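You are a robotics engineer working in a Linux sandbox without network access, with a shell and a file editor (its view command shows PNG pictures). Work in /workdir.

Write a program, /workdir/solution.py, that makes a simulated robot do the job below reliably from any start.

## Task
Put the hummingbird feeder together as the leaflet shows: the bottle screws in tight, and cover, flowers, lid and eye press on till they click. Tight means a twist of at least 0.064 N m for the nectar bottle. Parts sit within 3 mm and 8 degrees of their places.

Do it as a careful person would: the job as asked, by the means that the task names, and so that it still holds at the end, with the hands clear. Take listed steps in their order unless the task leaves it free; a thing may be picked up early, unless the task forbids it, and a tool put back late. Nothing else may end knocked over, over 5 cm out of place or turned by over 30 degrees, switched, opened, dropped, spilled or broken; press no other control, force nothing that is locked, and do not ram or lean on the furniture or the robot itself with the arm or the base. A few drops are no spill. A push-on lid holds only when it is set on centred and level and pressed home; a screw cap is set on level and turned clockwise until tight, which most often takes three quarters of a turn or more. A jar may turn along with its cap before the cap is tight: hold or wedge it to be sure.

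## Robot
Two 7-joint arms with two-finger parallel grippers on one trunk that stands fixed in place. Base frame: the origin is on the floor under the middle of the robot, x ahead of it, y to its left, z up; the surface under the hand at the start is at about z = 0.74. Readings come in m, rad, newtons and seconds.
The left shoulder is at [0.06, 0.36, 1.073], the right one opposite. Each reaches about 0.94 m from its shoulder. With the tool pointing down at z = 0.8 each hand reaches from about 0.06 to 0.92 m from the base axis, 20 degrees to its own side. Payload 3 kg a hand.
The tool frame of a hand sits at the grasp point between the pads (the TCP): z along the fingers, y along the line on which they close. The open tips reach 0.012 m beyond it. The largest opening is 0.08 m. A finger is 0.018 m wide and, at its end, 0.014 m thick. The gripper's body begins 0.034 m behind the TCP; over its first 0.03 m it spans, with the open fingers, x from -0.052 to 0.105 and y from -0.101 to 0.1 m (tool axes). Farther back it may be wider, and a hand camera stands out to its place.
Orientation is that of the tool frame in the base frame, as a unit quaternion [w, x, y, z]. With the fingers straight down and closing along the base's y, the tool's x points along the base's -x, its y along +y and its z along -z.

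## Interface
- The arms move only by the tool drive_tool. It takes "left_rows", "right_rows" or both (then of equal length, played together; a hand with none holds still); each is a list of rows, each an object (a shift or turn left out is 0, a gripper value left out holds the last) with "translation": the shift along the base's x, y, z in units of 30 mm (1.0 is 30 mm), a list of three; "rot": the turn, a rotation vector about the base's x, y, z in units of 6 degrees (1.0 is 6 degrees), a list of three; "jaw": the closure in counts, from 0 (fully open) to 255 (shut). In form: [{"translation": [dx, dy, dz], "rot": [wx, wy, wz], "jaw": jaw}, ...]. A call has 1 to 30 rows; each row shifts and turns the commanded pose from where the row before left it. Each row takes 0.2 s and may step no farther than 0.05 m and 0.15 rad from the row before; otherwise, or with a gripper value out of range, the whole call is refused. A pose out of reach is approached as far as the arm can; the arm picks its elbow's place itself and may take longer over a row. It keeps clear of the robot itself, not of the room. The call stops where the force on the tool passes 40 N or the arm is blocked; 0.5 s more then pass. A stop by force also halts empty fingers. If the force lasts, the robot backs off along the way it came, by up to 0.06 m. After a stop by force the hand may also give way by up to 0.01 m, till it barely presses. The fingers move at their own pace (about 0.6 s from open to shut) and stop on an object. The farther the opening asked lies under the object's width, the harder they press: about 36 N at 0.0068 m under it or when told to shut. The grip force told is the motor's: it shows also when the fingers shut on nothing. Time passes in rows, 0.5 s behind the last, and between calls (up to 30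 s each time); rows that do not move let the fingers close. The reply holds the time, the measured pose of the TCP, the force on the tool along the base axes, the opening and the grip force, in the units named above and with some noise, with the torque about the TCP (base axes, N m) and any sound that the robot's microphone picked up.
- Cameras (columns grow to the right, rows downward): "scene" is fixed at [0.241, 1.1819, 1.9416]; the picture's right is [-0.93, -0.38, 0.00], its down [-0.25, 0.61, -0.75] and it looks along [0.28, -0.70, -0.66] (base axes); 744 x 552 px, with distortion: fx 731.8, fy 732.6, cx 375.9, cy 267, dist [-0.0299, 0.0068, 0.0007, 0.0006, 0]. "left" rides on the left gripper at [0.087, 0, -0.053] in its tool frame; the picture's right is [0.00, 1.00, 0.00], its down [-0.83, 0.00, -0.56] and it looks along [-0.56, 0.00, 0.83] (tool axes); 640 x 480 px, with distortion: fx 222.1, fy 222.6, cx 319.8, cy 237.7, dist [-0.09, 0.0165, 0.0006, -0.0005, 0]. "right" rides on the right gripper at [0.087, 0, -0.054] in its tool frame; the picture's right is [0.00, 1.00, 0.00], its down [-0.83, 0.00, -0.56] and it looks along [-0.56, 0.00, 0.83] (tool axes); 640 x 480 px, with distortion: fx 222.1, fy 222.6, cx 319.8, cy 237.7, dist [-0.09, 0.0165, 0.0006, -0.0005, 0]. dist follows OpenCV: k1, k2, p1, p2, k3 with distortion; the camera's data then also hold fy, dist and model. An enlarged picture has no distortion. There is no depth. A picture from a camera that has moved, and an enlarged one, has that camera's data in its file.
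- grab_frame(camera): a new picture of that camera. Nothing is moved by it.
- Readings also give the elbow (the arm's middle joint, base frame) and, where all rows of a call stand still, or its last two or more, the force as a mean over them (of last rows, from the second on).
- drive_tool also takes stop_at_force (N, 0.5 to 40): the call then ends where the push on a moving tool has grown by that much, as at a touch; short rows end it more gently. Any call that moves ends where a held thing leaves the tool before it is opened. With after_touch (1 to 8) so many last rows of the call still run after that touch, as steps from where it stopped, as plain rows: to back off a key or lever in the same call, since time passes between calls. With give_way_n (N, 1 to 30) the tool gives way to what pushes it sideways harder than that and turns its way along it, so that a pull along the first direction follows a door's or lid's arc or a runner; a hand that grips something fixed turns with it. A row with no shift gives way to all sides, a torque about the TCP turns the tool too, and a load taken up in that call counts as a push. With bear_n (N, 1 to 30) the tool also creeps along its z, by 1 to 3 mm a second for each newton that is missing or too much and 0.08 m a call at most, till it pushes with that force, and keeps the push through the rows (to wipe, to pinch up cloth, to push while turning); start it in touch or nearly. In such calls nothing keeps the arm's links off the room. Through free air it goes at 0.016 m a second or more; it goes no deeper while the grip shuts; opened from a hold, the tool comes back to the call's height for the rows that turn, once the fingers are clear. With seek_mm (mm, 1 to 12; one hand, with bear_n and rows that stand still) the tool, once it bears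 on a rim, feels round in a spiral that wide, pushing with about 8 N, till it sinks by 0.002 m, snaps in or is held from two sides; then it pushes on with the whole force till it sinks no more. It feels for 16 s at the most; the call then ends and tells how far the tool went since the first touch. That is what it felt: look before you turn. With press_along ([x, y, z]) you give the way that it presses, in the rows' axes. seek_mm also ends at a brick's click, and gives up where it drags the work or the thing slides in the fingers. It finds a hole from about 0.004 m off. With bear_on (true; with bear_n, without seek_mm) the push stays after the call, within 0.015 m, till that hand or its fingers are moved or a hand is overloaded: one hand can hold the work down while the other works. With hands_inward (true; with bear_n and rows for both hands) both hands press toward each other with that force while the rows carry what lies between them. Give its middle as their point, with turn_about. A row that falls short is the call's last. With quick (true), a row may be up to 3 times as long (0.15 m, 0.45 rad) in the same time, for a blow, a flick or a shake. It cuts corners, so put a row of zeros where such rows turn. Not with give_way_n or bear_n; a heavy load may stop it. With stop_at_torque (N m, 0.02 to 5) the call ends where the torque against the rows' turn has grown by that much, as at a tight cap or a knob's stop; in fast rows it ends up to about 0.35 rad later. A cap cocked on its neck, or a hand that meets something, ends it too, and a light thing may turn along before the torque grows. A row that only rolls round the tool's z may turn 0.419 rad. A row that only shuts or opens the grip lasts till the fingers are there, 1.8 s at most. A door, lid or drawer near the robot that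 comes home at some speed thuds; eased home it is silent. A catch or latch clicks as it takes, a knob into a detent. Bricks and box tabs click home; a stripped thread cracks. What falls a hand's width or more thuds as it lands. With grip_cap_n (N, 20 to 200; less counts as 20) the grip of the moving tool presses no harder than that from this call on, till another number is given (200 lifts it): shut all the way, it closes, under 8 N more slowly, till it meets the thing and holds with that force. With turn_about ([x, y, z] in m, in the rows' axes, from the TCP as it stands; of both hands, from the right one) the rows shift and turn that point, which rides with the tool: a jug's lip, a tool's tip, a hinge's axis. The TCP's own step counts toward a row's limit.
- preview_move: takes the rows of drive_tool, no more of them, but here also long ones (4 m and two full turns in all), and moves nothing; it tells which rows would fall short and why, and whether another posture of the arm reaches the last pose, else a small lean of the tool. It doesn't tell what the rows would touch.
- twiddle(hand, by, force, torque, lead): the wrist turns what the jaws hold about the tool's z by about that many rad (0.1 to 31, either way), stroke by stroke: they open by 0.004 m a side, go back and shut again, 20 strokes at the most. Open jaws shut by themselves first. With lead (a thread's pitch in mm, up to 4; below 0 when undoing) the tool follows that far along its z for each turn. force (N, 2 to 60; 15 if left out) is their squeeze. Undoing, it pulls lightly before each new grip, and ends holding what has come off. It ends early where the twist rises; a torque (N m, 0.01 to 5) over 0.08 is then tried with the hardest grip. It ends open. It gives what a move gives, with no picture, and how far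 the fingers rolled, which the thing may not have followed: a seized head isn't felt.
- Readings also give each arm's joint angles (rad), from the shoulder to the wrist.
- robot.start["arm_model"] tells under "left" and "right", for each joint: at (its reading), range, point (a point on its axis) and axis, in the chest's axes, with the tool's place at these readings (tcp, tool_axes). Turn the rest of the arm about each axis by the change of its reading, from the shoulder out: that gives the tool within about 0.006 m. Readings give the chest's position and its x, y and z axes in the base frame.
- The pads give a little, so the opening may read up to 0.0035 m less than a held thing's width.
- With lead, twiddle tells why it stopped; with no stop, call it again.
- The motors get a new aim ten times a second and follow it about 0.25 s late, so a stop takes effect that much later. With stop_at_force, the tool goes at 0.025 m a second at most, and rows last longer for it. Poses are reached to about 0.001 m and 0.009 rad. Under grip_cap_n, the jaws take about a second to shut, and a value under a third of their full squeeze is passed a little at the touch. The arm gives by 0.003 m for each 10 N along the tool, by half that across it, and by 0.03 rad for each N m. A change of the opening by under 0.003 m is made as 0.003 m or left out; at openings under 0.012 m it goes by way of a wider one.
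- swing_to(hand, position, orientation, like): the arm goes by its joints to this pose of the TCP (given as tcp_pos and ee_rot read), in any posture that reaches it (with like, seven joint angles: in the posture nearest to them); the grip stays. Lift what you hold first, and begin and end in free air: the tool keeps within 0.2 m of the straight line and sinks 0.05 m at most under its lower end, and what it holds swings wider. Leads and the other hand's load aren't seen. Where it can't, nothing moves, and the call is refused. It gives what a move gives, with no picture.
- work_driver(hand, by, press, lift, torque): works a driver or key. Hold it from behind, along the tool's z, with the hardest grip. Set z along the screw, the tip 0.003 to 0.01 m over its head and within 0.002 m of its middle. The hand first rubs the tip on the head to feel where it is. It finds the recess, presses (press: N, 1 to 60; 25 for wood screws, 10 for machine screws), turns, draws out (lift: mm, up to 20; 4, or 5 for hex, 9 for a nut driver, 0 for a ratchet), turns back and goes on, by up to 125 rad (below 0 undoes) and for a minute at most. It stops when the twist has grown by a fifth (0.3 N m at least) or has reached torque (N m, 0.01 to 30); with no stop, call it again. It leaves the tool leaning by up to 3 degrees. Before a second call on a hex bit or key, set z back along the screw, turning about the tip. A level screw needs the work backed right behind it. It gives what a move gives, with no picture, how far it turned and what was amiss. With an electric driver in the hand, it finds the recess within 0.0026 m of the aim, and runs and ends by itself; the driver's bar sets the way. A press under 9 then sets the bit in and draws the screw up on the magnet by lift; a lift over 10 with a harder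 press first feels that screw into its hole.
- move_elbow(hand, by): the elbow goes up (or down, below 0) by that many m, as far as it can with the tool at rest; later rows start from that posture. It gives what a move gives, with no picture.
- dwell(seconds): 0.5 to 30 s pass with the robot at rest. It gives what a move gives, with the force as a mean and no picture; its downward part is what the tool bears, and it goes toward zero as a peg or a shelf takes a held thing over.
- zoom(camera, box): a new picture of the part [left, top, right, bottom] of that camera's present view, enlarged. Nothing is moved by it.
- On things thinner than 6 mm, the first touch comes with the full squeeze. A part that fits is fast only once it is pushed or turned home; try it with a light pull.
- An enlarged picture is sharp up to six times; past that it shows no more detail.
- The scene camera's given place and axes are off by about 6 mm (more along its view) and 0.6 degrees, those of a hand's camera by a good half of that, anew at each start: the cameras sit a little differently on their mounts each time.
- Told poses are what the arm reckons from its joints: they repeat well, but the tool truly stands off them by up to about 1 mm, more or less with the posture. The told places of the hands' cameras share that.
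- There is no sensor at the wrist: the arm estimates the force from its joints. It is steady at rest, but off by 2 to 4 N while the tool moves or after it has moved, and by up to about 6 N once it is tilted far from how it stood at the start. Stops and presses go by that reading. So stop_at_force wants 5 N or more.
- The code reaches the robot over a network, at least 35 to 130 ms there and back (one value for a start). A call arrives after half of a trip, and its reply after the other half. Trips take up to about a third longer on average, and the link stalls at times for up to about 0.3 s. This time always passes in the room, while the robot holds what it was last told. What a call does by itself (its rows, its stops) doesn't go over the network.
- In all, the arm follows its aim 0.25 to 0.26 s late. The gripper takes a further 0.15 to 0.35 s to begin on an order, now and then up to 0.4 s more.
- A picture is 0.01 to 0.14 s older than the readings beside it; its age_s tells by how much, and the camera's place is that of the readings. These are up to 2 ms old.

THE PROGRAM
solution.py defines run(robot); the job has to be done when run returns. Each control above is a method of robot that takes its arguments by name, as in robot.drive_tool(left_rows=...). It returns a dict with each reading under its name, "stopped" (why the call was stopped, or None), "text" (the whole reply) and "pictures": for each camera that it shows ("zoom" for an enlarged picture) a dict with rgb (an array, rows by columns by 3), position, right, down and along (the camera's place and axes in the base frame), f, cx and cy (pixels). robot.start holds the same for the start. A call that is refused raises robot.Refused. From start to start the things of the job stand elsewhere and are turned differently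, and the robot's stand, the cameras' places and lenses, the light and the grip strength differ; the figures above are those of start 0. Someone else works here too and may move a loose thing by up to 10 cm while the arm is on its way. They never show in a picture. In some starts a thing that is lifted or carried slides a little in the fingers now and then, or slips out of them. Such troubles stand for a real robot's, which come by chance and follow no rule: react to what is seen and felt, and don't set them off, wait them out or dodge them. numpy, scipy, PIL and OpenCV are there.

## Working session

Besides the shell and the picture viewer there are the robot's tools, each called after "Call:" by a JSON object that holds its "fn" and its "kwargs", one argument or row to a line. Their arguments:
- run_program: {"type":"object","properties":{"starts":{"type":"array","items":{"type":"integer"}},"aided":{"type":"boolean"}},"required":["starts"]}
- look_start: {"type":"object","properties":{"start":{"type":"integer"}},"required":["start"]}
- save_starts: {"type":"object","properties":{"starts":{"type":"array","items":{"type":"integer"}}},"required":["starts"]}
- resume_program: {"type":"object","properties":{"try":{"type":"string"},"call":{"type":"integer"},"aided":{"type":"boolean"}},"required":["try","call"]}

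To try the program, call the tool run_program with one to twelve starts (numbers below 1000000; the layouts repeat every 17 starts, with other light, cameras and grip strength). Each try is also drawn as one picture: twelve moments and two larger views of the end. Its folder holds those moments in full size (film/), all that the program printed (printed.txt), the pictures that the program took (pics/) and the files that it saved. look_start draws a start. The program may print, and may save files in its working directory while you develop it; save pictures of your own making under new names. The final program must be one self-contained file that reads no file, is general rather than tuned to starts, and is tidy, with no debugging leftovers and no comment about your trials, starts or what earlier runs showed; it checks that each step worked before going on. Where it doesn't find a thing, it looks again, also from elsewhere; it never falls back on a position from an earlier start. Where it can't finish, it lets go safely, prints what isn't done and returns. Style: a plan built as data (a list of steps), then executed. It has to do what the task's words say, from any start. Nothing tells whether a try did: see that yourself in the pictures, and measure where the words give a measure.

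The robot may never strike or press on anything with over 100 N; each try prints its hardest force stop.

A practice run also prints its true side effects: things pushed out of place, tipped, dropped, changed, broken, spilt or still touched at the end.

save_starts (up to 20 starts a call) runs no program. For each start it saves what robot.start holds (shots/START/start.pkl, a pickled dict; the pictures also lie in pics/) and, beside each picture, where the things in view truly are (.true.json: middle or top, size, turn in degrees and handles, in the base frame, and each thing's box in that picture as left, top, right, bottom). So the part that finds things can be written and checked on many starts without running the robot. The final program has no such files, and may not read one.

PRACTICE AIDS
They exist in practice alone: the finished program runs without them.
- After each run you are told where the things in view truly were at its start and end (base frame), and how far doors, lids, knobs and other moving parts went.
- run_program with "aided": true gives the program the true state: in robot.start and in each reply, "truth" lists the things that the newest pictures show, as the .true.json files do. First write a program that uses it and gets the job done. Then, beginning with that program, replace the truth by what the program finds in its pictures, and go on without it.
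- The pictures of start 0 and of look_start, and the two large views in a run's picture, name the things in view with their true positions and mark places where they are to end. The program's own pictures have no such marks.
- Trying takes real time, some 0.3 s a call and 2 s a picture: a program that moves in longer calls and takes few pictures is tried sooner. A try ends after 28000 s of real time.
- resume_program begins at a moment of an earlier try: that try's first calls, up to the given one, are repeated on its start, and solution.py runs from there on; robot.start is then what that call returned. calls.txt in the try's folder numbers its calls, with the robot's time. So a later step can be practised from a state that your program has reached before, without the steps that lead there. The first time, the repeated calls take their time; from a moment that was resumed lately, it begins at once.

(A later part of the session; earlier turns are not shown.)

View /tmp/a.png

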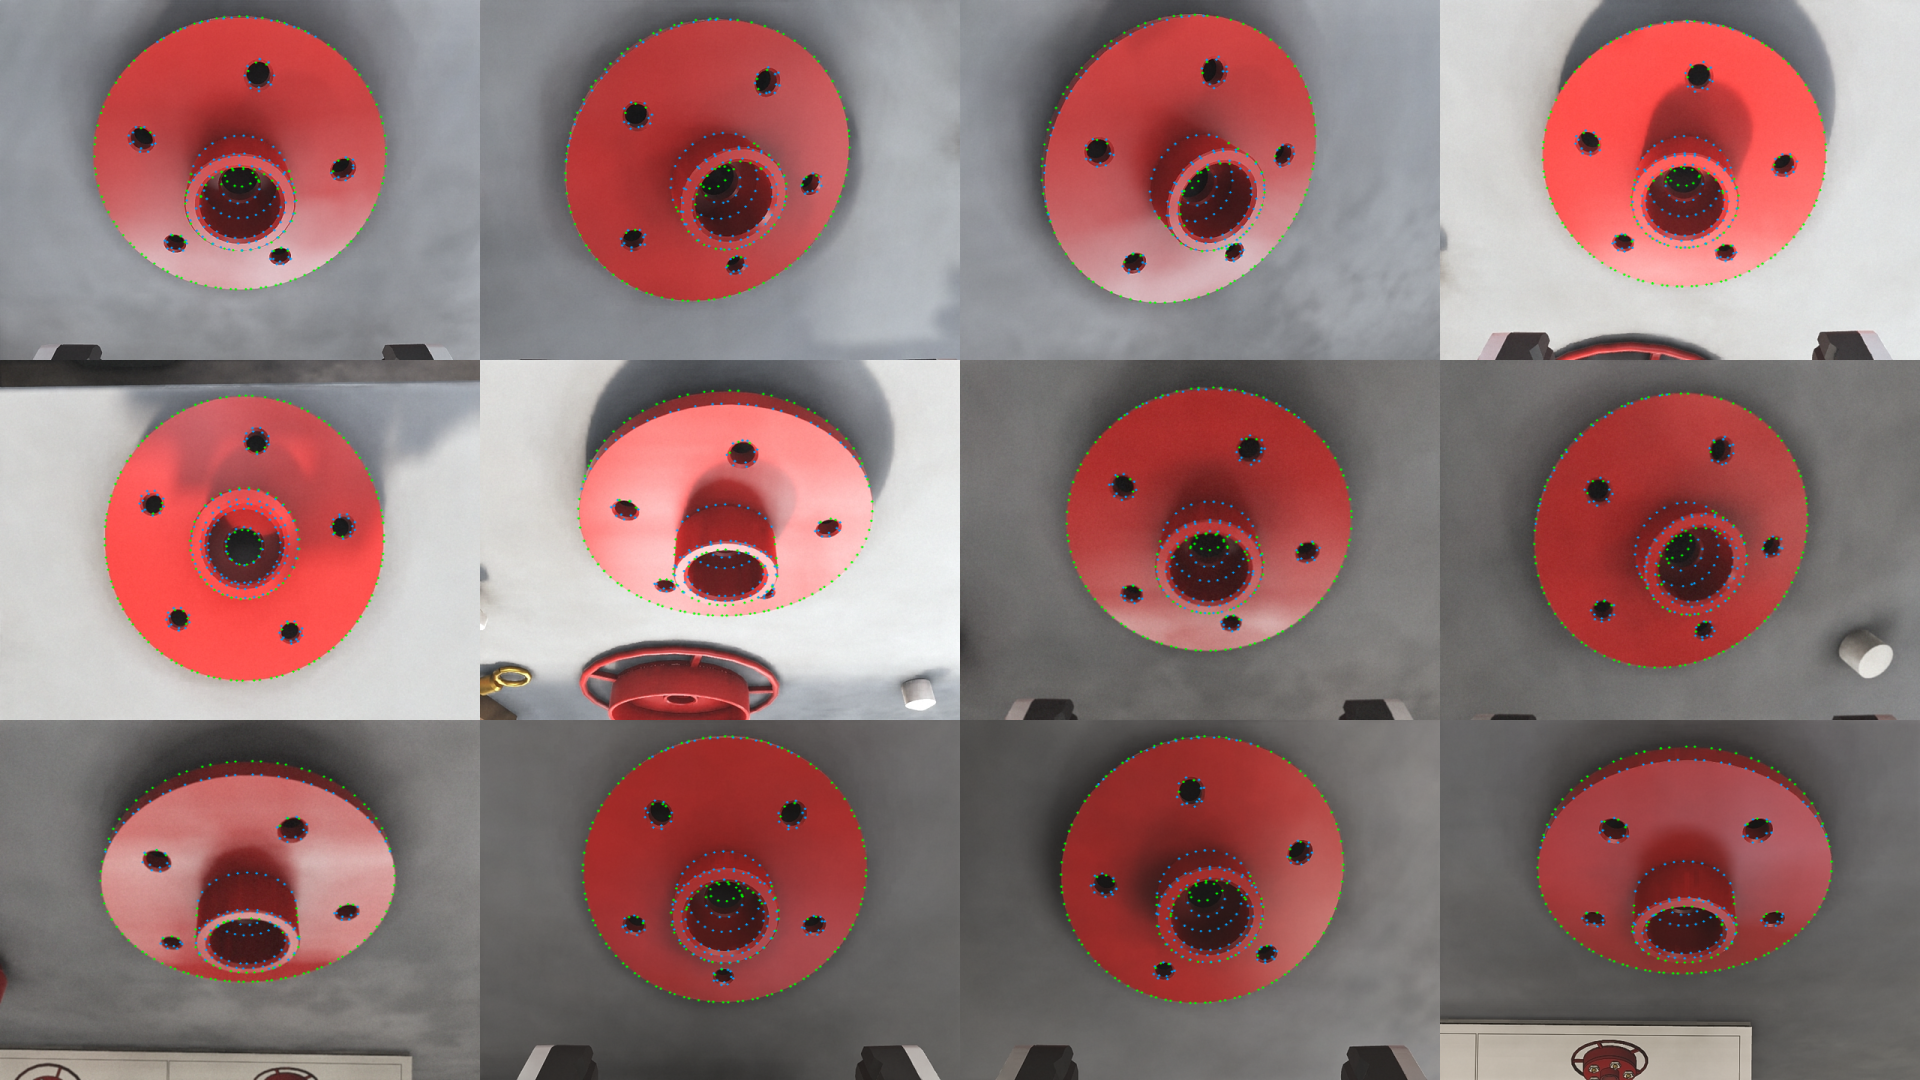

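```bash
cd /workdir; ls -la . dev runs; cat dev/p1_geom.py
```

```text
.:
total 44
drwxr-xr-x  7 agent agent 4096 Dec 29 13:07 .
drwxr-xr-x 22 root  root  4096 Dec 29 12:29 ..
drwxr-xr-x  2 agent agent 4096 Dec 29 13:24 dev
-rw-r--r--  1 agent agent  602 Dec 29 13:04 mont.py
drwxr-xr-x  2 agent agent 4096 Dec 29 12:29 pics
drwxr-xr-x  9 agent agent 4096 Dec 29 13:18 runs
drwxr-xr-x 19 agent agent 4096 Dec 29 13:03 shots
-rw-r--r--  1 agent agent 6202 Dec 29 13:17 solution.py
drwxr-xr-x  3 agent agent 4096 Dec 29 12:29 start0
-rw-r--r--  1 agent agent  660 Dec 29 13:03 tools_layout.py

dev:
total 92
drwxr-xr-x 2 agent agent 4096 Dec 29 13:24 .
drwxr-xr-x 7 agent agent 4096 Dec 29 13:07 ..
-rw-r--r-- 1 agent agent  442 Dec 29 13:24 cal.pkl
-rw-r--r-- 1 agent agent  176 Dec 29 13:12 cal4.npy
-rw-r--r-- 1 agent agent 1127 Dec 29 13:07 e1.py
-rw-r--r-- 1 agent agent 2279 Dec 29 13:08 e2.py
-rw-r--r-- 1 agent agent 2128 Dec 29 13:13 e3.py
-rw-r--r-- 1 agent agent 2309 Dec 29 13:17 e4.py
-rw-r--r-- 1 agent agent 3893 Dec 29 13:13 lib0.py
-rw-r--r-- 1 agent agent 1324 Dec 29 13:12 m1.py
-rw-r--r-- 1 agent agent 2127 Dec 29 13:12 m2.py
-rw-r--r-- 1 agent agent  935 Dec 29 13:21 m3.py
-rw-r--r-- 1 agent agent 1479 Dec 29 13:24 m4.py
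-rw-r--r-- 1 agent agent 4391 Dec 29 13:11 meas.py
-rw-r--r-- 1 agent agent 8305 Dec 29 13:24 p1_geom.py
-rw-r--r-- 1 agent agent 8700 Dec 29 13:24 p3_view.py
-rw-r--r-- 1 agent agent 4325 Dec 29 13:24 shapefit.py

runs:
total 36
drwxr-xr-x 9 agent agent 4096 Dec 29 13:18 .
drwxr-xr-x 7 agent agent 4096 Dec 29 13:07 ..
drwxr-xr-x 4 agent agent 4096 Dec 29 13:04 002_start16
drwxr-xr-x 4 agent agent 4096 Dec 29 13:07 003_start2
drwxr-xr-x 4 agent agent 4096 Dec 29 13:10 004_start4
drwxr-xr-x 4 agent agent 4096 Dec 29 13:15 005_start4
drwxr-xr-x 4 agent agent 4096 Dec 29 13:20 006_start12
drwxr-xr-x 4 agent agent 4096 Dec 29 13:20 006_start15
drwxr-xr-x 4 agent agent 4096 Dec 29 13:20 006_start9
import itertools
from dataclasses import dataclass, field

import cv2
import numpy as np
from scipy.spatial.transform import Rotation

MM = 0.001
DEG = np.pi / 180
UP = np.array([0.0, 0.0, 1.0])
EYE3 = np.eye(3)
DOWN = np.diag([-1.0, 1.0, -1.0])  # fingers down, closing along y, camera towards the robot
SIDES = ("left", "right")


class Setback(Exception):
    """A step did not work out; looking again and trying anew may help."""


# ---------------------------------------------------------------- geometry

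def turn(vector):
    """Rotation matrices from rotation vectors."""
    vector = np.asarray(vector, float)
    return Rotation.from_rotvec(vector.reshape(-1, 3)).as_matrix().reshape(vector.shape + (3,))


def about(axis, angle):
    return turn(np.multiply.outer(angle, np.asarray(axis, float)))


def frame(rotation=EYE3, place=(0.0, 0.0, 0.0)):
    """4 x 4 poses; both arguments may be stacks."""
    rotation, place = np.asarray(rotation, float), np.asarray(place, float)
    pose = np.zeros(np.broadcast_shapes(rotation.shape[:-2], place.shape[:-1]) + (4, 4))
    pose[..., :3, :3], pose[..., :3, 3], pose[..., 3, 3] = rotation, place, 1.0
    return pose


def shifted(pose, shift):
    return frame(pose[..., :3, :3], pose[..., :3, 3] + shift)


def inverse(pose):
    return np.linalg.inv(pose)


def apply(pose, points):
    return points @ np.swapaxes(pose[..., :3, :3], -1, -2) + pose[..., None, :3, 3]


def spot(pose, point):
    return pose[..., :3, :3] @ np.asarray(point, float) + pose[..., :3, 3]


def norm(vectors):
    return np.linalg.norm(vectors, axis=-1)


def unit(vectors):
    return vectors / (norm(vectors)[..., None] + 1e-12)


def dot(a, b):
    return np.sum(a * b, axis=-1)


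def angle_between(a, b):
    return np.arctan2(norm(np.cross(a, b)), dot(a, b))


def wrap(angle, period=2 * np.pi):
    return (angle + period / 2) % period - period / 2


def heading(vector):
    return np.arctan2(vector[..., 1], vector[..., 0])


def level(angle):
    """Horizontal unit vectors."""
    return np.stack([np.cos(angle), np.sin(angle), np.zeros_like(angle)], -1)


def swing(a, b):
    """The shortest rotation vector that takes direction a to direction b."""
    return unit(np.cross(a, b)) * angle_between(a, b)[..., None]


def grid(*axes):
    return np.stack(np.meshgrid(*axes, indexing="ij"), -1).reshape(-1, len(axes))


# ---------------------------------------------------------------- shapes

class Piece:
    """A profile of (radius, height) in mm, swept round the z axis of `at`.

    The profile runs with the material on its left. `lobes` gives it five petals, `marks`
    are profile points where the colour changes, and a `hole` is cut from the other pieces.
    """

    CELL = 0.1

    def __init__(self, profile, sides=48, at=np.eye(4), lobes=0.0, marks=(), hole=False):
        profile = np.array(profile, float)
        self.sides, self.lobes, self.hole, self.into = sides, lobes, hole, inverse(at)
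        angles = np.arange(sides) * 2 * np.pi / sides
        rim = level(angles) * (1 + lobes * np.cos(5 * angles))[:, None]
        corner = apply(at, (profile[:, :1, None] * rim + profile[:, 1:, None] * UP) * MM)
        beside = np.roll(corner, -1, 1)
        normal = unit(np.cross(beside[1:] - corner[:-1], corner[1:] - beside[:-1]) / MM ** 2)
        closed = np.allclose(profile[0], profile[-1])
        below = np.concatenate([normal[-1:] if closed else normal[:1], normal[:-1]])
        marked = np.isin(np.arange(len(normal)), marks).repeat(sides)
        self.start = np.concatenate([corner[:-1], corner[:-1]]).reshape(-1, 3)
        self.end = np.concatenate([beside[:-1], corner[1:]]).reshape(-1, 3)
        self.faces = np.stack([np.concatenate([normal, normal]).reshape(-1, 3),
                               np.concatenate([below, np.roll(normal, 1, 1)]).reshape(-1, 3)], 1)
        self.crease = dot(self.faces[:, 0], self.faces[:, 1]) < np.cos(38 * DEG)
        self.crease[:len(marked)] |= marked
        self.floor = profile[:, 1].min() - 1
        cells = np.round((profile - [0, self.floor]) / self.CELL).astype(np.int32)
        self.section = np.zeros(cells.max(0)[::-1] + 10, np.uint8)
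        cv2.fillPoly(self.section, [cells], 1)
        self.section = (cv2.dilate if hole else cv2.erode)(self.section, np.ones((5, 5)))

    def holds(self, points):
        local = apply(self.into, points) / MM
        radius = np.hypot(local[..., 0], local[..., 1])
        if self.lobes:
            radius /= 1 + self.lobes * np.cos(5 * heading(local))
        elif self.sides < 30:
            half = np.pi / self.sides
            radius *= np.cos(heading(local) % (2 * half) - half) / np.cos(half)
        rows, columns = self.section.shape
        row = np.clip((local[..., 2] - self.floor) / self.CELL, 0, rows - 1).astype(int)
        return self.section[row, np.minimum(radius / self.CELL, columns - 1).astype(int)] > 0


class Shape:
    """Pieces joined into one body, which can tell its outline from any viewpoint."""

    def __init__(self, pieces, step, clear=False):
        self.pieces, self.clear = pieces, clear
        start, end, faces, crease = (np.concatenate([getattr(piece, name) for piece in pieces])
                                     for name in ("start", "end", "faces", "crease"))
        length = norm(end - start)
        count = np.ceil(length / (step * MM) - 1e-3).astype(int)
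        self.edge = np.repeat(np.arange(len(count)), count)
        self.share = (np.arange(len(self.edge)) - (np.cumsum(count) - count)[self.edge] + 0.5) / count[self.edge]
        self.points = start[self.edge] + self.share[:, None] * (end - start)[self.edge]
        self.tangents = unit(end - start)[self.edge]
        self.lengths = (length / np.maximum(count, 1))[self.edge]
        self.faces, self.crease = faces[self.edge], crease[self.edge]
        low, high = self.points.min(0), self.points.max(0)
        self.middle = np.array([0, 0, (low[2] + high[2]) / 2])
        self.radius = norm(self.points - self.middle).max()

    def holds(self, points):
        inside = np.zeros(points.shape[:-1], bool)
        for piece in self.pieces:
            inside = inside & ~piece.holds(points) if piece.hole else inside | piece.holds(points)
        return inside

    def hides(self, points, eye):
        """Which points are hidden from the eye by this body (all in the body's frame)."""
        hidden = np.zeros(len(points), bool)
        ray = unit(eye - points)
        nearest = dot(self.middle - points, ray)
        half = self.radius ** 2 - norm(points + ray * nearest[:, None] - self.middle) ** 2
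        near = np.flatnonzero((half > 0) & (nearest > -self.radius))
        if len(near) and not self.clear:
            enter = np.maximum(nearest[near] - np.sqrt(half[near]), 0.4 * MM)
            leave = np.maximum(nearest[near] + np.sqrt(half[near]), enter)
            depth = enter[:, None] + (leave - enter)[:, None] * np.linspace(0, 1, 40) ** 1.6
            hidden[near] = self.holds(points[near, None] + ray[near, None] * depth[..., None]).any(1)
        return hidden

    def outline(self, eye, most):
        """Indices of up to `most` evenly spread points on the edges that show, and which are silhouette."""
        ray = unit(eye - self.points)
        facing = np.einsum("nij,nj->ni", self.faces, ray) > 0
        silhouette = facing[:, 0] != facing[:, 1]
        index = np.flatnonzero(silhouette | (self.crease & (facing[:, 0] | self.clear)))
        run = np.cumsum(self.lengths[index] * norm(np.cross(self.tangents[index], ray[index])))
        index = index[np.unique(np.searchsorted(run, (np.arange(most) + 0.5) / most * run[-1]))]
        index = index[~self.hides(self.points[index], eye)]
        return index, silhouette[index]


def torus(radius, tube, sides, at):
    angles = np.linspace(0, 2 * np.pi, 13)
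    return Piece(np.stack([radius + tube * np.cos(angles), tube * np.sin(angles)], 1), sides, at)


def box(x, y, z, at=np.eye(4)):
    """A block between the given (low, high) bounds in mm."""
    stretch = np.diag([(x[1] - x[0]) / 10, (y[1] - y[0]) / 10, 1.0]) @ about(UP, 45 * DEG)
    side = 10 / np.sqrt(2)
    return Piece([(0, z[0]), (side, z[0]), (side, z[1]), (0, z[1])], 4,
                 at @ frame(stretch, np.array([np.mean(x), np.mean(y), 0]) * MM))
```

```bash
cd /workdir; cat dev/p3_view.py; cat dev/shapefit.py; cat dev/m4.py; cat dev/lib0.py
```

```text
# ---------------------------------------------------------------- pictures

def hand_blocks(gap):
    """The hand in its tool frame, as maps from the unit cube to each of its blocks."""
    def block(x, y, z, lean=0.0):
        size = np.diag([x[1] - x[0], y[1] - y[0], z[1] - z[0]]).astype(float)
        size[1, 2] = lean
        return frame(size * MM, np.array([x[0], y[0], z[0]]) * MM)

    half = gap / MM / 2
    finger = [block((-9, 9), (half, half + 14), (-7.5, 12)),
              block((-10, 10), (half + 16, half + 27), (-25, -7.5), lean=-10.5),
              block((-10.5, 10.5), (half + 10, half + 27), (-34, -25))]
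    body = [block((-21, 21), (-102, 102), (-60, -34)), block((-29, 29), (-102, 102), (-112, -60)),
            block((-52, -29), (-17, 17), (-79, -41)), block((74, 110), (-15, 15), (-81, -46))]
    return np.array(finger + [np.diag([1.0, -1, 1, 1]) @ b for b in finger] + body)


def behind_blocks(points, eye, blocks):
    into = inverse(blocks)
    start, ray = apply(into, points), apply(into, eye[None]) - apply(into, points)
    ray[np.abs(ray) < 1e-9] = 1e-9
    a, b = (0.02 - start) / ray, (0.98 - start) / ray
    enter, leave = np.minimum(a, b).max(-1), np.maximum(a, b).min(-1)
    return ((enter < leave) & (leave > 0) & (enter < 1)).any(0)


class View:
    """A picture with the pose of its camera; `blocks` are the parts of the hand that it may show."""

    def __init__(self, picture, pose, blocks=None):
        self.rgb, self.pose, self.blocks = picture["rgb"], pose, blocks
        self.focal = np.array([picture["f"], picture.get("fy", picture["f"])])
        self.centre = np.array([picture["cx"], picture["cy"]])
        self.dist = np.asarray(picture.get("dist", np.zeros(5)), float)
        self.size = np.array(self.rgb.shape[1::-1])
        self.eye = pose[:3, 3]
        self.cache = {}

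    def project(self, points):
        local = (points - self.eye) @ self.pose[:3, :3]
        plane = local[..., :2] / np.maximum(local[..., 2:], 1e-4)
        if self.dist.any():
            square = np.minimum(dot(plane, plane), 6.0)[..., None]
            plane = plane * (1 + self.dist[0] * square + self.dist[1] * square ** 2)
        return plane * self.focal + self.centre

    def shows(self, points, border=3):
        pixels = self.project(points)
        inside = ((pixels > border) & (pixels < self.size - 1 - border)).all(-1)
        if self.blocks is not None and inside.any():
            inside[inside] = ~behind_blocks(points[inside], self.eye, self.blocks)
        return inside

    def scale(self, point):
        """Pixels per metre at a point."""
        return self.focal[0] / max((point - self.eye) @ self.pose[:3, 2], 1e-3)

    def smooth(self, blur):
        """Colours on a scale where a step counts by its ratio, in shade as in sunlight."""
        if blur not in self.cache:
            self.cache[blur] = cv2.GaussianBlur(100 * np.log(self.rgb.astype(np.float32) + 40), (0, 0), blur)
        return self.cache[blur]

    def edges(self, reach):
        """Edge strength times (cos, sin) of twice the edge's direction, spread over `reach` pixels."""
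        key = ("edges", max(1, round(reach)))
        if key not in self.cache:
            gx, gy = (cv2.Sobel(self.smooth(1.2), cv2.CV_32F, *order) / 8 for order in ((1, 0), (0, 1)))
            power = dot(gx, gx) + dot(gy, gy)
            field_ = np.stack([dot(gx, gx) - dot(gy, gy), 2 * dot(gx, gy)], -1) / (power + 3.0 ** 2)[..., None]
            self.cache[key] = cv2.GaussianBlur(field_, (0, 0), key[1]) * np.hypot(1, key[1] / 2)
        return self.cache[key]


def sample(image, pixels):
    pixels = pixels.astype(np.float32)
    return cv2.remap(image, pixels[..., 0], pixels[..., 1], cv2.INTER_LINEAR, borderMode=cv2.BORDER_REPLICATE)


def trace(shape, pose, view, most, others=()):
    """The visible outline: indices, points, pixels, unit normals in the picture and weights."""
    index, silhouette = shape.outline(spot(inverse(pose), view.eye), most)
    points = apply(pose, shape.points[index])
    seen = view.shows(points)
    for other, place in others:
        into = inverse(place)
        seen[seen] = ~other.hides(apply(into, points[seen]), spot(into, view.eye))
    index, points = index[seen], points[seen]
    pixels = view.project(points)
    along = unit(view.project(points + 1e-4 * shape.tangents[index] @ pose[:3, :3].T) - pixels)
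    return index, points, pixels, along[:, ::-1] * [-1, 1], np.where(silhouette[seen], 1.0, 0.5)


def find_edges(view, pixels, normals, reach):
    """Along each normal, the offset of the best edge within `reach` pixels and how sure it is."""
    steps = np.arange(-np.ceil(reach) - 2, np.ceil(reach) + 2.1, 0.5)
    colours = sample(view.smooth(0.9), pixels[:, None] + steps[:, None] * normals[:, None])
    slope, steps = norm(colours[:, 2:] - colours[:, :-2]), steps[2:-2]
    before, here, after = slope[:, :-2], slope[:, 1:-1], slope[:, 2:]
    sure = np.where((here >= before) & (here > after), here ** 2 / (here ** 2 + 4.0 ** 2), 0)
    best = (sure * np.exp(-0.5 * (steps / reach) ** 2)).argmax(1)
    before, here, after, sure = (a[np.arange(len(best)), best] for a in (before, here, after, sure))
    return steps[best] + 0.25 * (before - after) / np.minimum(before - 2 * here + after, -1e-6), sure


@dataclass
class Match:
    """A shape fitted to pictures; `support` is the share of its outline that lies on edges."""
    pose: np.ndarray
    support: float
    seen: int = 0


def refine(shape, pose, views, slack, reaches=(1.5, 1.0, 0.6, 0.4, 0.3), axes=EYE3, others=(), most=320):
    """Pull a shape's outline onto the edges of the views.

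    `slack` is how far it may shift (mm) along and turn (degrees) about the `axes`; `reaches` is how
    far, in mm, edges are looked for in each round.
    """
    stiff = np.diag(1 / (np.array(slack, float) * np.repeat([MM, DEG], 3)) ** 2)
    first, moved = pose, np.zeros(6)
    pivot = spot(first, shape.middle)
    for reach in reaches:
        rows, misses, weights, widths = [], [], [], []
        for view in views:
            _, points, pixels, normals, weight = trace(shape, pose, view, most, others)
            if len(points) < 6:
                continue
            width = max(reach * MM * view.scale(pivot), 2.0)
            miss, sure = find_edges(view, pixels, normals, width)
            pull = np.stack([dot(view.project(points + 1e-4 * axis) - pixels, normals) for axis in EYE3], 1) / 1e-4
            arm = points - spot(pose, shape.middle)
            rows.append(np.hstack([pull @ axes, np.cross(arm, pull) @ axes]))
            misses.append(miss), weights.append(weight * sure), widths.append(np.full(len(miss), width / 3))
        if not rows:
            return Match(first, 0.0)
        rows, misses, weights, widths = map(np.concatenate, (rows, misses, weights, widths))
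        step = np.zeros(6)
        for narrowing in (2.0, 1.4, 1.0, 1.0):
            trust = 0.3 * weights / ((widths * narrowing) ** 2 + (misses - rows @ step) ** 2)
            step = np.linalg.solve((rows.T * trust) @ rows + stiff, (rows.T * trust) @ misses - stiff @ moved)
        moved = moved + step
        spin = turn(axes @ moved[3:])
        pose = frame(spin @ first[:3, :3], spin @ (first[:3, 3] - pivot) + pivot + axes @ moved[:3])
    hits = total = seen = 0
    for view in views:
        _, points, pixels, normals, weight = trace(shape, pose, view, most, others)
        if len(points) >= 6:
            width = max(0.3 * MM * view.scale(pivot), 1.3)
            miss, sure = find_edges(view, pixels, normals, width)
            hits += weight @ (sure * np.exp(-0.5 * (miss / width) ** 4))
            total, seen = total + weight.sum(), seen + len(points)
    return Match(pose, hits / max(total, 20), seen)


def scan(shape, poses, shifts, views, grain, others=(), keep=4):
    """The best few of the given poses, each moved by the shift that lays its outline best on edges."""
    found = []
    for pose in poses:
        score, total = np.zeros(len(shifts)), 0.0
        for view in views:
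            _, points, _, normals, weight = trace(shape, pose, view, 130, others)
            if len(points) >= 6:
                edges = view.edges(0.5 * grain * view.scale(points[0]))
                doubled = np.stack([normals[:, 0] ** 2 - normals[:, 1] ** 2, 2 * normals[:, 0] * normals[:, 1]], 1)
                score += np.minimum(dot(sample(edges, view.project(points + shifts[:, None])), doubled), 1) @ weight
                total += weight.sum()
        found.append((score.max() / (total + 8), shifted(pose, shifts[score.argmax()])))
    return [pose for _, pose in sorted(found, key=lambda pair: -pair[0])[:keep]]
exec(open('/workdir/dev/p1_geom.py').read()); exec(open('/workdir/dev/p3_view.py').read())
import pickle
np.set_printoptions(precision=2,suppress=True,linewidth=170)
def quat2R(q): return Rotation.from_quat([q[1],q[2],q[3],q[0]]).as_matrix()
def campose(p):
    R=np.array([p['right'],p['down'],p['along']]).T; u,_,vt=np.linalg.svd(R); return frame(u@vt,p['position'])
RUNS={4:'004_start4',12:'006_start12',15:'006_start15',9:'006_start9'}
DATA={s:pickle.load(open(f'/workdir/runs/{r}/data.pkl','rb')) for s,r in RUNS.items()}
import json
def truth(s,name):
    o={}
    for c in ('scene','left','right'):
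        for t in json.load(open(f'/workdir/shots/{s}/pics/000_{c}.true.json'))['things']:
            if t['name']==name: o[tuple(t['centre'])]=t
    return list(o.values())
def mkview(d,cal):
    tool=frame(quat2R(d['rot']),d['tcp']); c=campose(d['pic'])
    c=frame(c[:3,:3]@turn(cal[3:]),c[:3,3]+tool[:3,:3]@cal[:3])
    v=View(d['pic'],c,tool@hand_blocks(d['gap'])[:7]); v.tool=tool; v.raw=campose(d['pic']); v.d=d
    return v
def overlay(items,out,cols=4,w=480):
    ims=[]
    for shape,pose,v in items:
        im=v.rgb.copy(); _,_,px,_,wt=trace(shape,pose,v,400)
        for p,k in zip(px,wt): cv2.circle(im,(int(p[0]*16),int(p[1]*16)),16,(0,255,0) if k==1 else (0,160,255),-1,cv2.LINE_AA,4)
        ims.append(cv2.resize(im,(w,w*3//4),interpolation=cv2.INTER_AREA))
    while len(ims)%cols: ims.append(ims[0]*0)
    cv2.imwrite(out,np.vstack([np.hstack(ims[i:i+cols]) for i in range(0,len(ims),cols)])[...,::-1])
def fitshape(make,par,sig,groups,reaches,slack=(3,3,0.15,0.05,0.05,20),cal=None,viewsig=0.15):
    """groups: list of [pose, views]; returns params. cal: if given, list of per-group 6-vectors that are also fitted"""
    names=list(par); p0=np.array([par[k] for k in names],float); p=p0.copy(); sg=np.array([sig.get(k,sig['*']) for k in names]); n=len(p)
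    nv=sum(len(g[1]) for g in groups); G=len(groups); N=n+12*G+3*nv
    acc=np.zeros(N); pri=np.concatenate([sg]+[np.array(slack)*np.repeat([MM,DEG],3)]*G+[np.repeat([4e-3,1e-2],3) if cal is not None else np.full(6,1e-9)]*G+[np.full(3*nv,viewsig*MM)])
    for reach in reaches:
        S=make(dict(zip(names,p)))
        def ends(S): return np.concatenate([q.start for q in S.pieces]),np.concatenate([q.end for q in S.pieces])
        dS=[]
        for k in range(n):
            q=p.copy(); q[k]+=1e-3; a,b=ends(make(dict(zip(names,q)))); dS.append((a[S.edge]+S.share[:,None]*(b-a)[S.edge]-S.points)/1e-3)
        dS=np.array(dS); J=[];r=[];W=[];Wd=[]; vi=0
        for gi,(pose,views) in enumerate(groups):
            for v in views:
                o=n+12*G+3*vi; vi+=1; ps=shifted(pose,acc[o:o+3])
                idx,pts,px,nr,w=trace(S,ps,v,500)
                if len(idx)<6: continue
                width=max(reach*MM*v.scale(pts[0]),2); miss,sure=find_edges(v,px,nr,width)
                pull=np.stack([dot(v.project(pts+1e-4*a)-px,nr) for a in EYE3],1)/1e-4
                j=np.zeros((len(idx),N)); j[:,:n]=np.einsum('kni,ni->nk',dS[:,idx],pull@pose[:3,:3])
                j[:,n+6*gi:n+6*gi+6]=np.hstack([pull,np.cross(pts-pose[:3,3],pull)])
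                j[:,n+6*G+6*gi:n+6*G+6*gi+6]=-np.hstack([pull@v.tool[:3,:3],np.cross(pts-v.eye,pull)@v.pose[:3,:3]])
                j[:,o:o+3]=pull; J.append(j);r.append(miss);W.append(w*sure);Wd.append(np.full(len(idx),width/3))
        J,r,W,Wd=map(np.concatenate,(J,r,W,Wd)); st=np.zeros(N)
        for nar in (2,1.4,1,1,1):
            t=0.3*W/((Wd*nar)**2+(r-J@st)**2); Js=J*pri
            st=np.linalg.solve((Js.T*t)@Js+np.eye(N),(Js.T*t)@r-acc/pri)*pri
        acc+=st; p=p0+acc[:n]
        for gi,g in enumerate(groups):
            s=st[n+6*gi:n+6*gi+6]; g[0]=frame(turn(s[3:])@g[0][:3,:3],g[0][:3,3]+s[:3])
            if cal is not None:
                cal[gi]+=st[n+6*G+6*gi:n+6*G+6*gi+6]
                for v in g[1]:
                    v.pose=frame(v.raw[:3,:3]@turn(cal[gi][3:]),v.raw[:3,3]+v.tool[:3,:3]@cal[gi][:3]); v.eye=v.pose[:3,3]
    print('median miss px',np.median(abs(r)).round(2),'view shifts rms mm',(acc[n+12*G:].std()/MM).round(2))
    res=dict(zip(names,np.round(p,2).tolist())); print(res)
    for g in groups: print('  pose',g[0][:3,3]/MM,'tilt',(angle_between(g[0][:3,2],UP)/DEG).round(1),'yaw',(heading(g[0][:3,0])/DEG).round(1))
    return res
exec(open('shapefit.py').read())
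def cover(p):
    R,t,b,Rc,H,Ri,c,rh,ch,Rh=[p[k] for k in 'R t b Rc H Ri c rh ch Rh'.split()]
    body=Piece([(8,0),(54,0),(55,1),(55,b),(R,b),(R,t),(Rc,t),(Rc,H-p['co']),(Rc-p['co'],H),(Ri+c,H),(Ri,H-c),(Ri,t+2),(8,t+2),(8,0)],72)
    holes=[Piece([(0,t+1),(rh+ch,t+1),(rh+ch+0.001,t),(rh+ch,t),(rh,t-ch),(rh,t-10),(0,t-10)][0:0]+[(0,t+0.001),(rh+ch+0.3,t+0.001),(rh+ch,t),(rh,t-ch),(rh,t-10),(0,t-10)],16,frame(place=Rh*MM*level(k*72*DEG)),hole=True) for k in range(0)]
    for k in range(5):
        h=Piece([(rh+ch+0.1,t),(rh+ch,t),(rh,t-ch),(rh,1),(0,1),(0,t),(rh+ch+0.1,t)],20,frame(place=Rh*MM*level(k*72*DEG)),hole=True)
        kill=np.ones(len(h.start),bool); kill[20:60]=False; h.end[kill]=h.start[kill]; holes.append(h)
    return Shape([body]+holes,4)
par=dict(R=60,t=14,b=8,Rc=21,H=34,Ri=15.3,c=1.6,rh=3.9,ch=1,Rh=43,co=0.4)
cal=[np.zeros(6) for s in RUNS]; groups=[]
for s in RUNS:
    t=truth(s,'feeder cover')[0]
    groups.append([frame(about(UP,t['yaw']*DEG),t['centre'][:2]+[0.74]),[mkview(d,np.zeros(6)) for d in DATA[s] if d['tag']=='cover']])
fitshape(cover,par,{'*':0.01},groups,[4,3,2,1.5,1],slack=(3,3,1,0.05,0.05,20),cal=cal)
par=fitshape(cover,par,{'*':0.5,'t':0.01,'R':0.01},groups,[0.8,0.6,0.5,0.5,0.5],slack=(3,3,1,0.05,0.05,20),cal=cal,viewsig=0.2)
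print(np.array(cal)*1000); pickle.dump(dict(zip(RUNS,cal)),open('cal.pkl','wb'))
overlay([(cover(par),g[0],g[1][k]) for g in groups for k in (0,5,11)],'/tmp/a.png')
import numpy as np, pickle, time
from scipy.spatial.transform import Rotation as Rot
DOWN=np.diag([-1.,1,-1])
def quat2R(q): return Rot.from_quat([q[1],q[2],q[3],q[0]]).as_matrix()
def R2quat(R):
    q=Rot.from_matrix(R).as_quat(); return [float(q[3]),float(q[0]),float(q[1]),float(q[2])]
def rv(v): return Rot.from_rotvec(np.array(v,float)).as_matrix()
def rz(a): return rv([0,0,np.radians(a)])
def jaw(gap): return int(np.clip(round(255*(1-gap/0.08)),0,255))
class B:
    def __init__(s,robot):
        s.r=robot; s.s=dict(robot.start); s.truth=robot.start.get('truth')
    def call(s,name,verbose=False,**k):
        r=getattr(s.r,name)(**k); s.s.update(r)
        if verbose: print('>>',name,{a:b for a,b in k.items() if 'rows' not in a},'\n  ',r['text'].replace('\n',' | '),'\n   stopped:',r['stopped'], list(r.get('pictures',{})))
        return r
    def pose(s,h): return np.array(s.s[h+'_tcp_pos']),quat2R(s.s[h+'_ee_rot'])
    def rows(s,h,p,R=None,step=0.04,astep=0.14,gap=None,n=None):
        p0,R0=s.pose(h); R=R0 if R is None else R
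        d=np.array(p)-p0; w=Rot.from_matrix(R@R0.T).as_rotvec()
        n=n or int(max(1,np.ceil(np.linalg.norm(d)/step),np.ceil(np.linalg.norm(w)/astep)))
        rows=[{'translation':(d/n/0.03).tolist(),'rot':(np.degrees(w)/n/6).tolist()} for _ in range(n)]
        if gap is not None: rows[0]['jaw']=jaw(gap)
        return rows
    def move(s,h,p,R=None,verbose=False,step=0.04,astep=0.14,gap=None,**k):
        rows=s.rows(h,p,R,step,astep,gap)
        for i in range(0,len(rows),30):
            r=s.call('drive_tool',verbose,**{h+'_rows':rows[i:i+30]},**k)
            if r['stopped']: print('STOPPED',r['stopped']); break
        return r
    def grip(s,h,gap,verbose=False,**k):
        return s.call('drive_tool',verbose,**{h+'_rows':[{'jaw':jaw(gap)}]},**k)
    def find(s,name,all=False):
        r=s.call('grab_frame',camera='scene')
        T=[t for t in r['truth'] if name in t['name']]
        return T if all else T[0]
    def zoom_at(s,cam,X,half):
        c=s.cam(cam); d=np.array(X)-c['position']; x,y,z=d@c['right'],d@c['down'],d@c['along']
        x/=z;y/=z;r2=x*x+y*y;k=1+c['dist'][0]*r2+c['dist'][1]*r2*r2
        u,v=c['cx']+c['f']*x*k,c['cy']+c['f']*y*k
        h=max(half*c['f']/z,20)
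        H,W=c['rgb'].shape[:2]
        return s.call('zoom',camera=cam,box=[int(max(0,u-h*4/3)),int(max(0,v-h)),int(min(W,u+h*4/3)),int(min(H,v+h))])
    def cam(s,cam):
        if not hasattr(s,'c0'):
            s.c0={}
            st=s.r.start
            for c in ('scene','left','right'):
                p=st.get('pictures',{}).get(c)
                if p is None: p=s.call('grab_frame',camera=c)['pictures'][c]
                p=dict(p)
                if c!='scene':
                    t,R=np.array(st[c+'_tcp_pos']),quat2R(st[c+'_ee_rot'])
                    p['position']=R.T@(p['position']-t)
                    for a in ('right','down','along'): p[a]=R.T@p[a]
                s.c0[c]=p
        p=dict(s.c0[cam])
        if cam!='scene':
            t,R=s.pose(cam); p['position']=R@p['position']+t
            for a in ('right','down','along'): p[a]=R@p[a]
        return p
    def say(s,tag,h,r):
        keep=[l for l in r['text'].split('\n') if not (l.startswith(('left','right','chest','clock')))]
        print(f"[{tag}] t={s.s['clock']} p={s.s[h+'_tcp_pos']} F={s.s[h+'_wrist_force']} M={s.s[h+'_ft_torque']} gap={s.s[h+'_finger_gap']} g={s.s[h+'_grip_force']} stop={r['stopped']}",keep, [k for k in r if not k.startswith(('left','right','chest','clock','text','stopped','truth','pictures'))])
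    def tr(s,*names):
        r=s.call('grab_frame',camera='scene')
        print('   truth:',[(t['name'].split()[-1],t['centre'],t['yaw'],t['tilt']) for t in r['truth'] if any(n in t['name'] for n in names)])
    def still(s,h,n,**k):
        return s.call('drive_tool',**{h+'_rows':[{'translation':[0,0,0]}]*n},**k)
```

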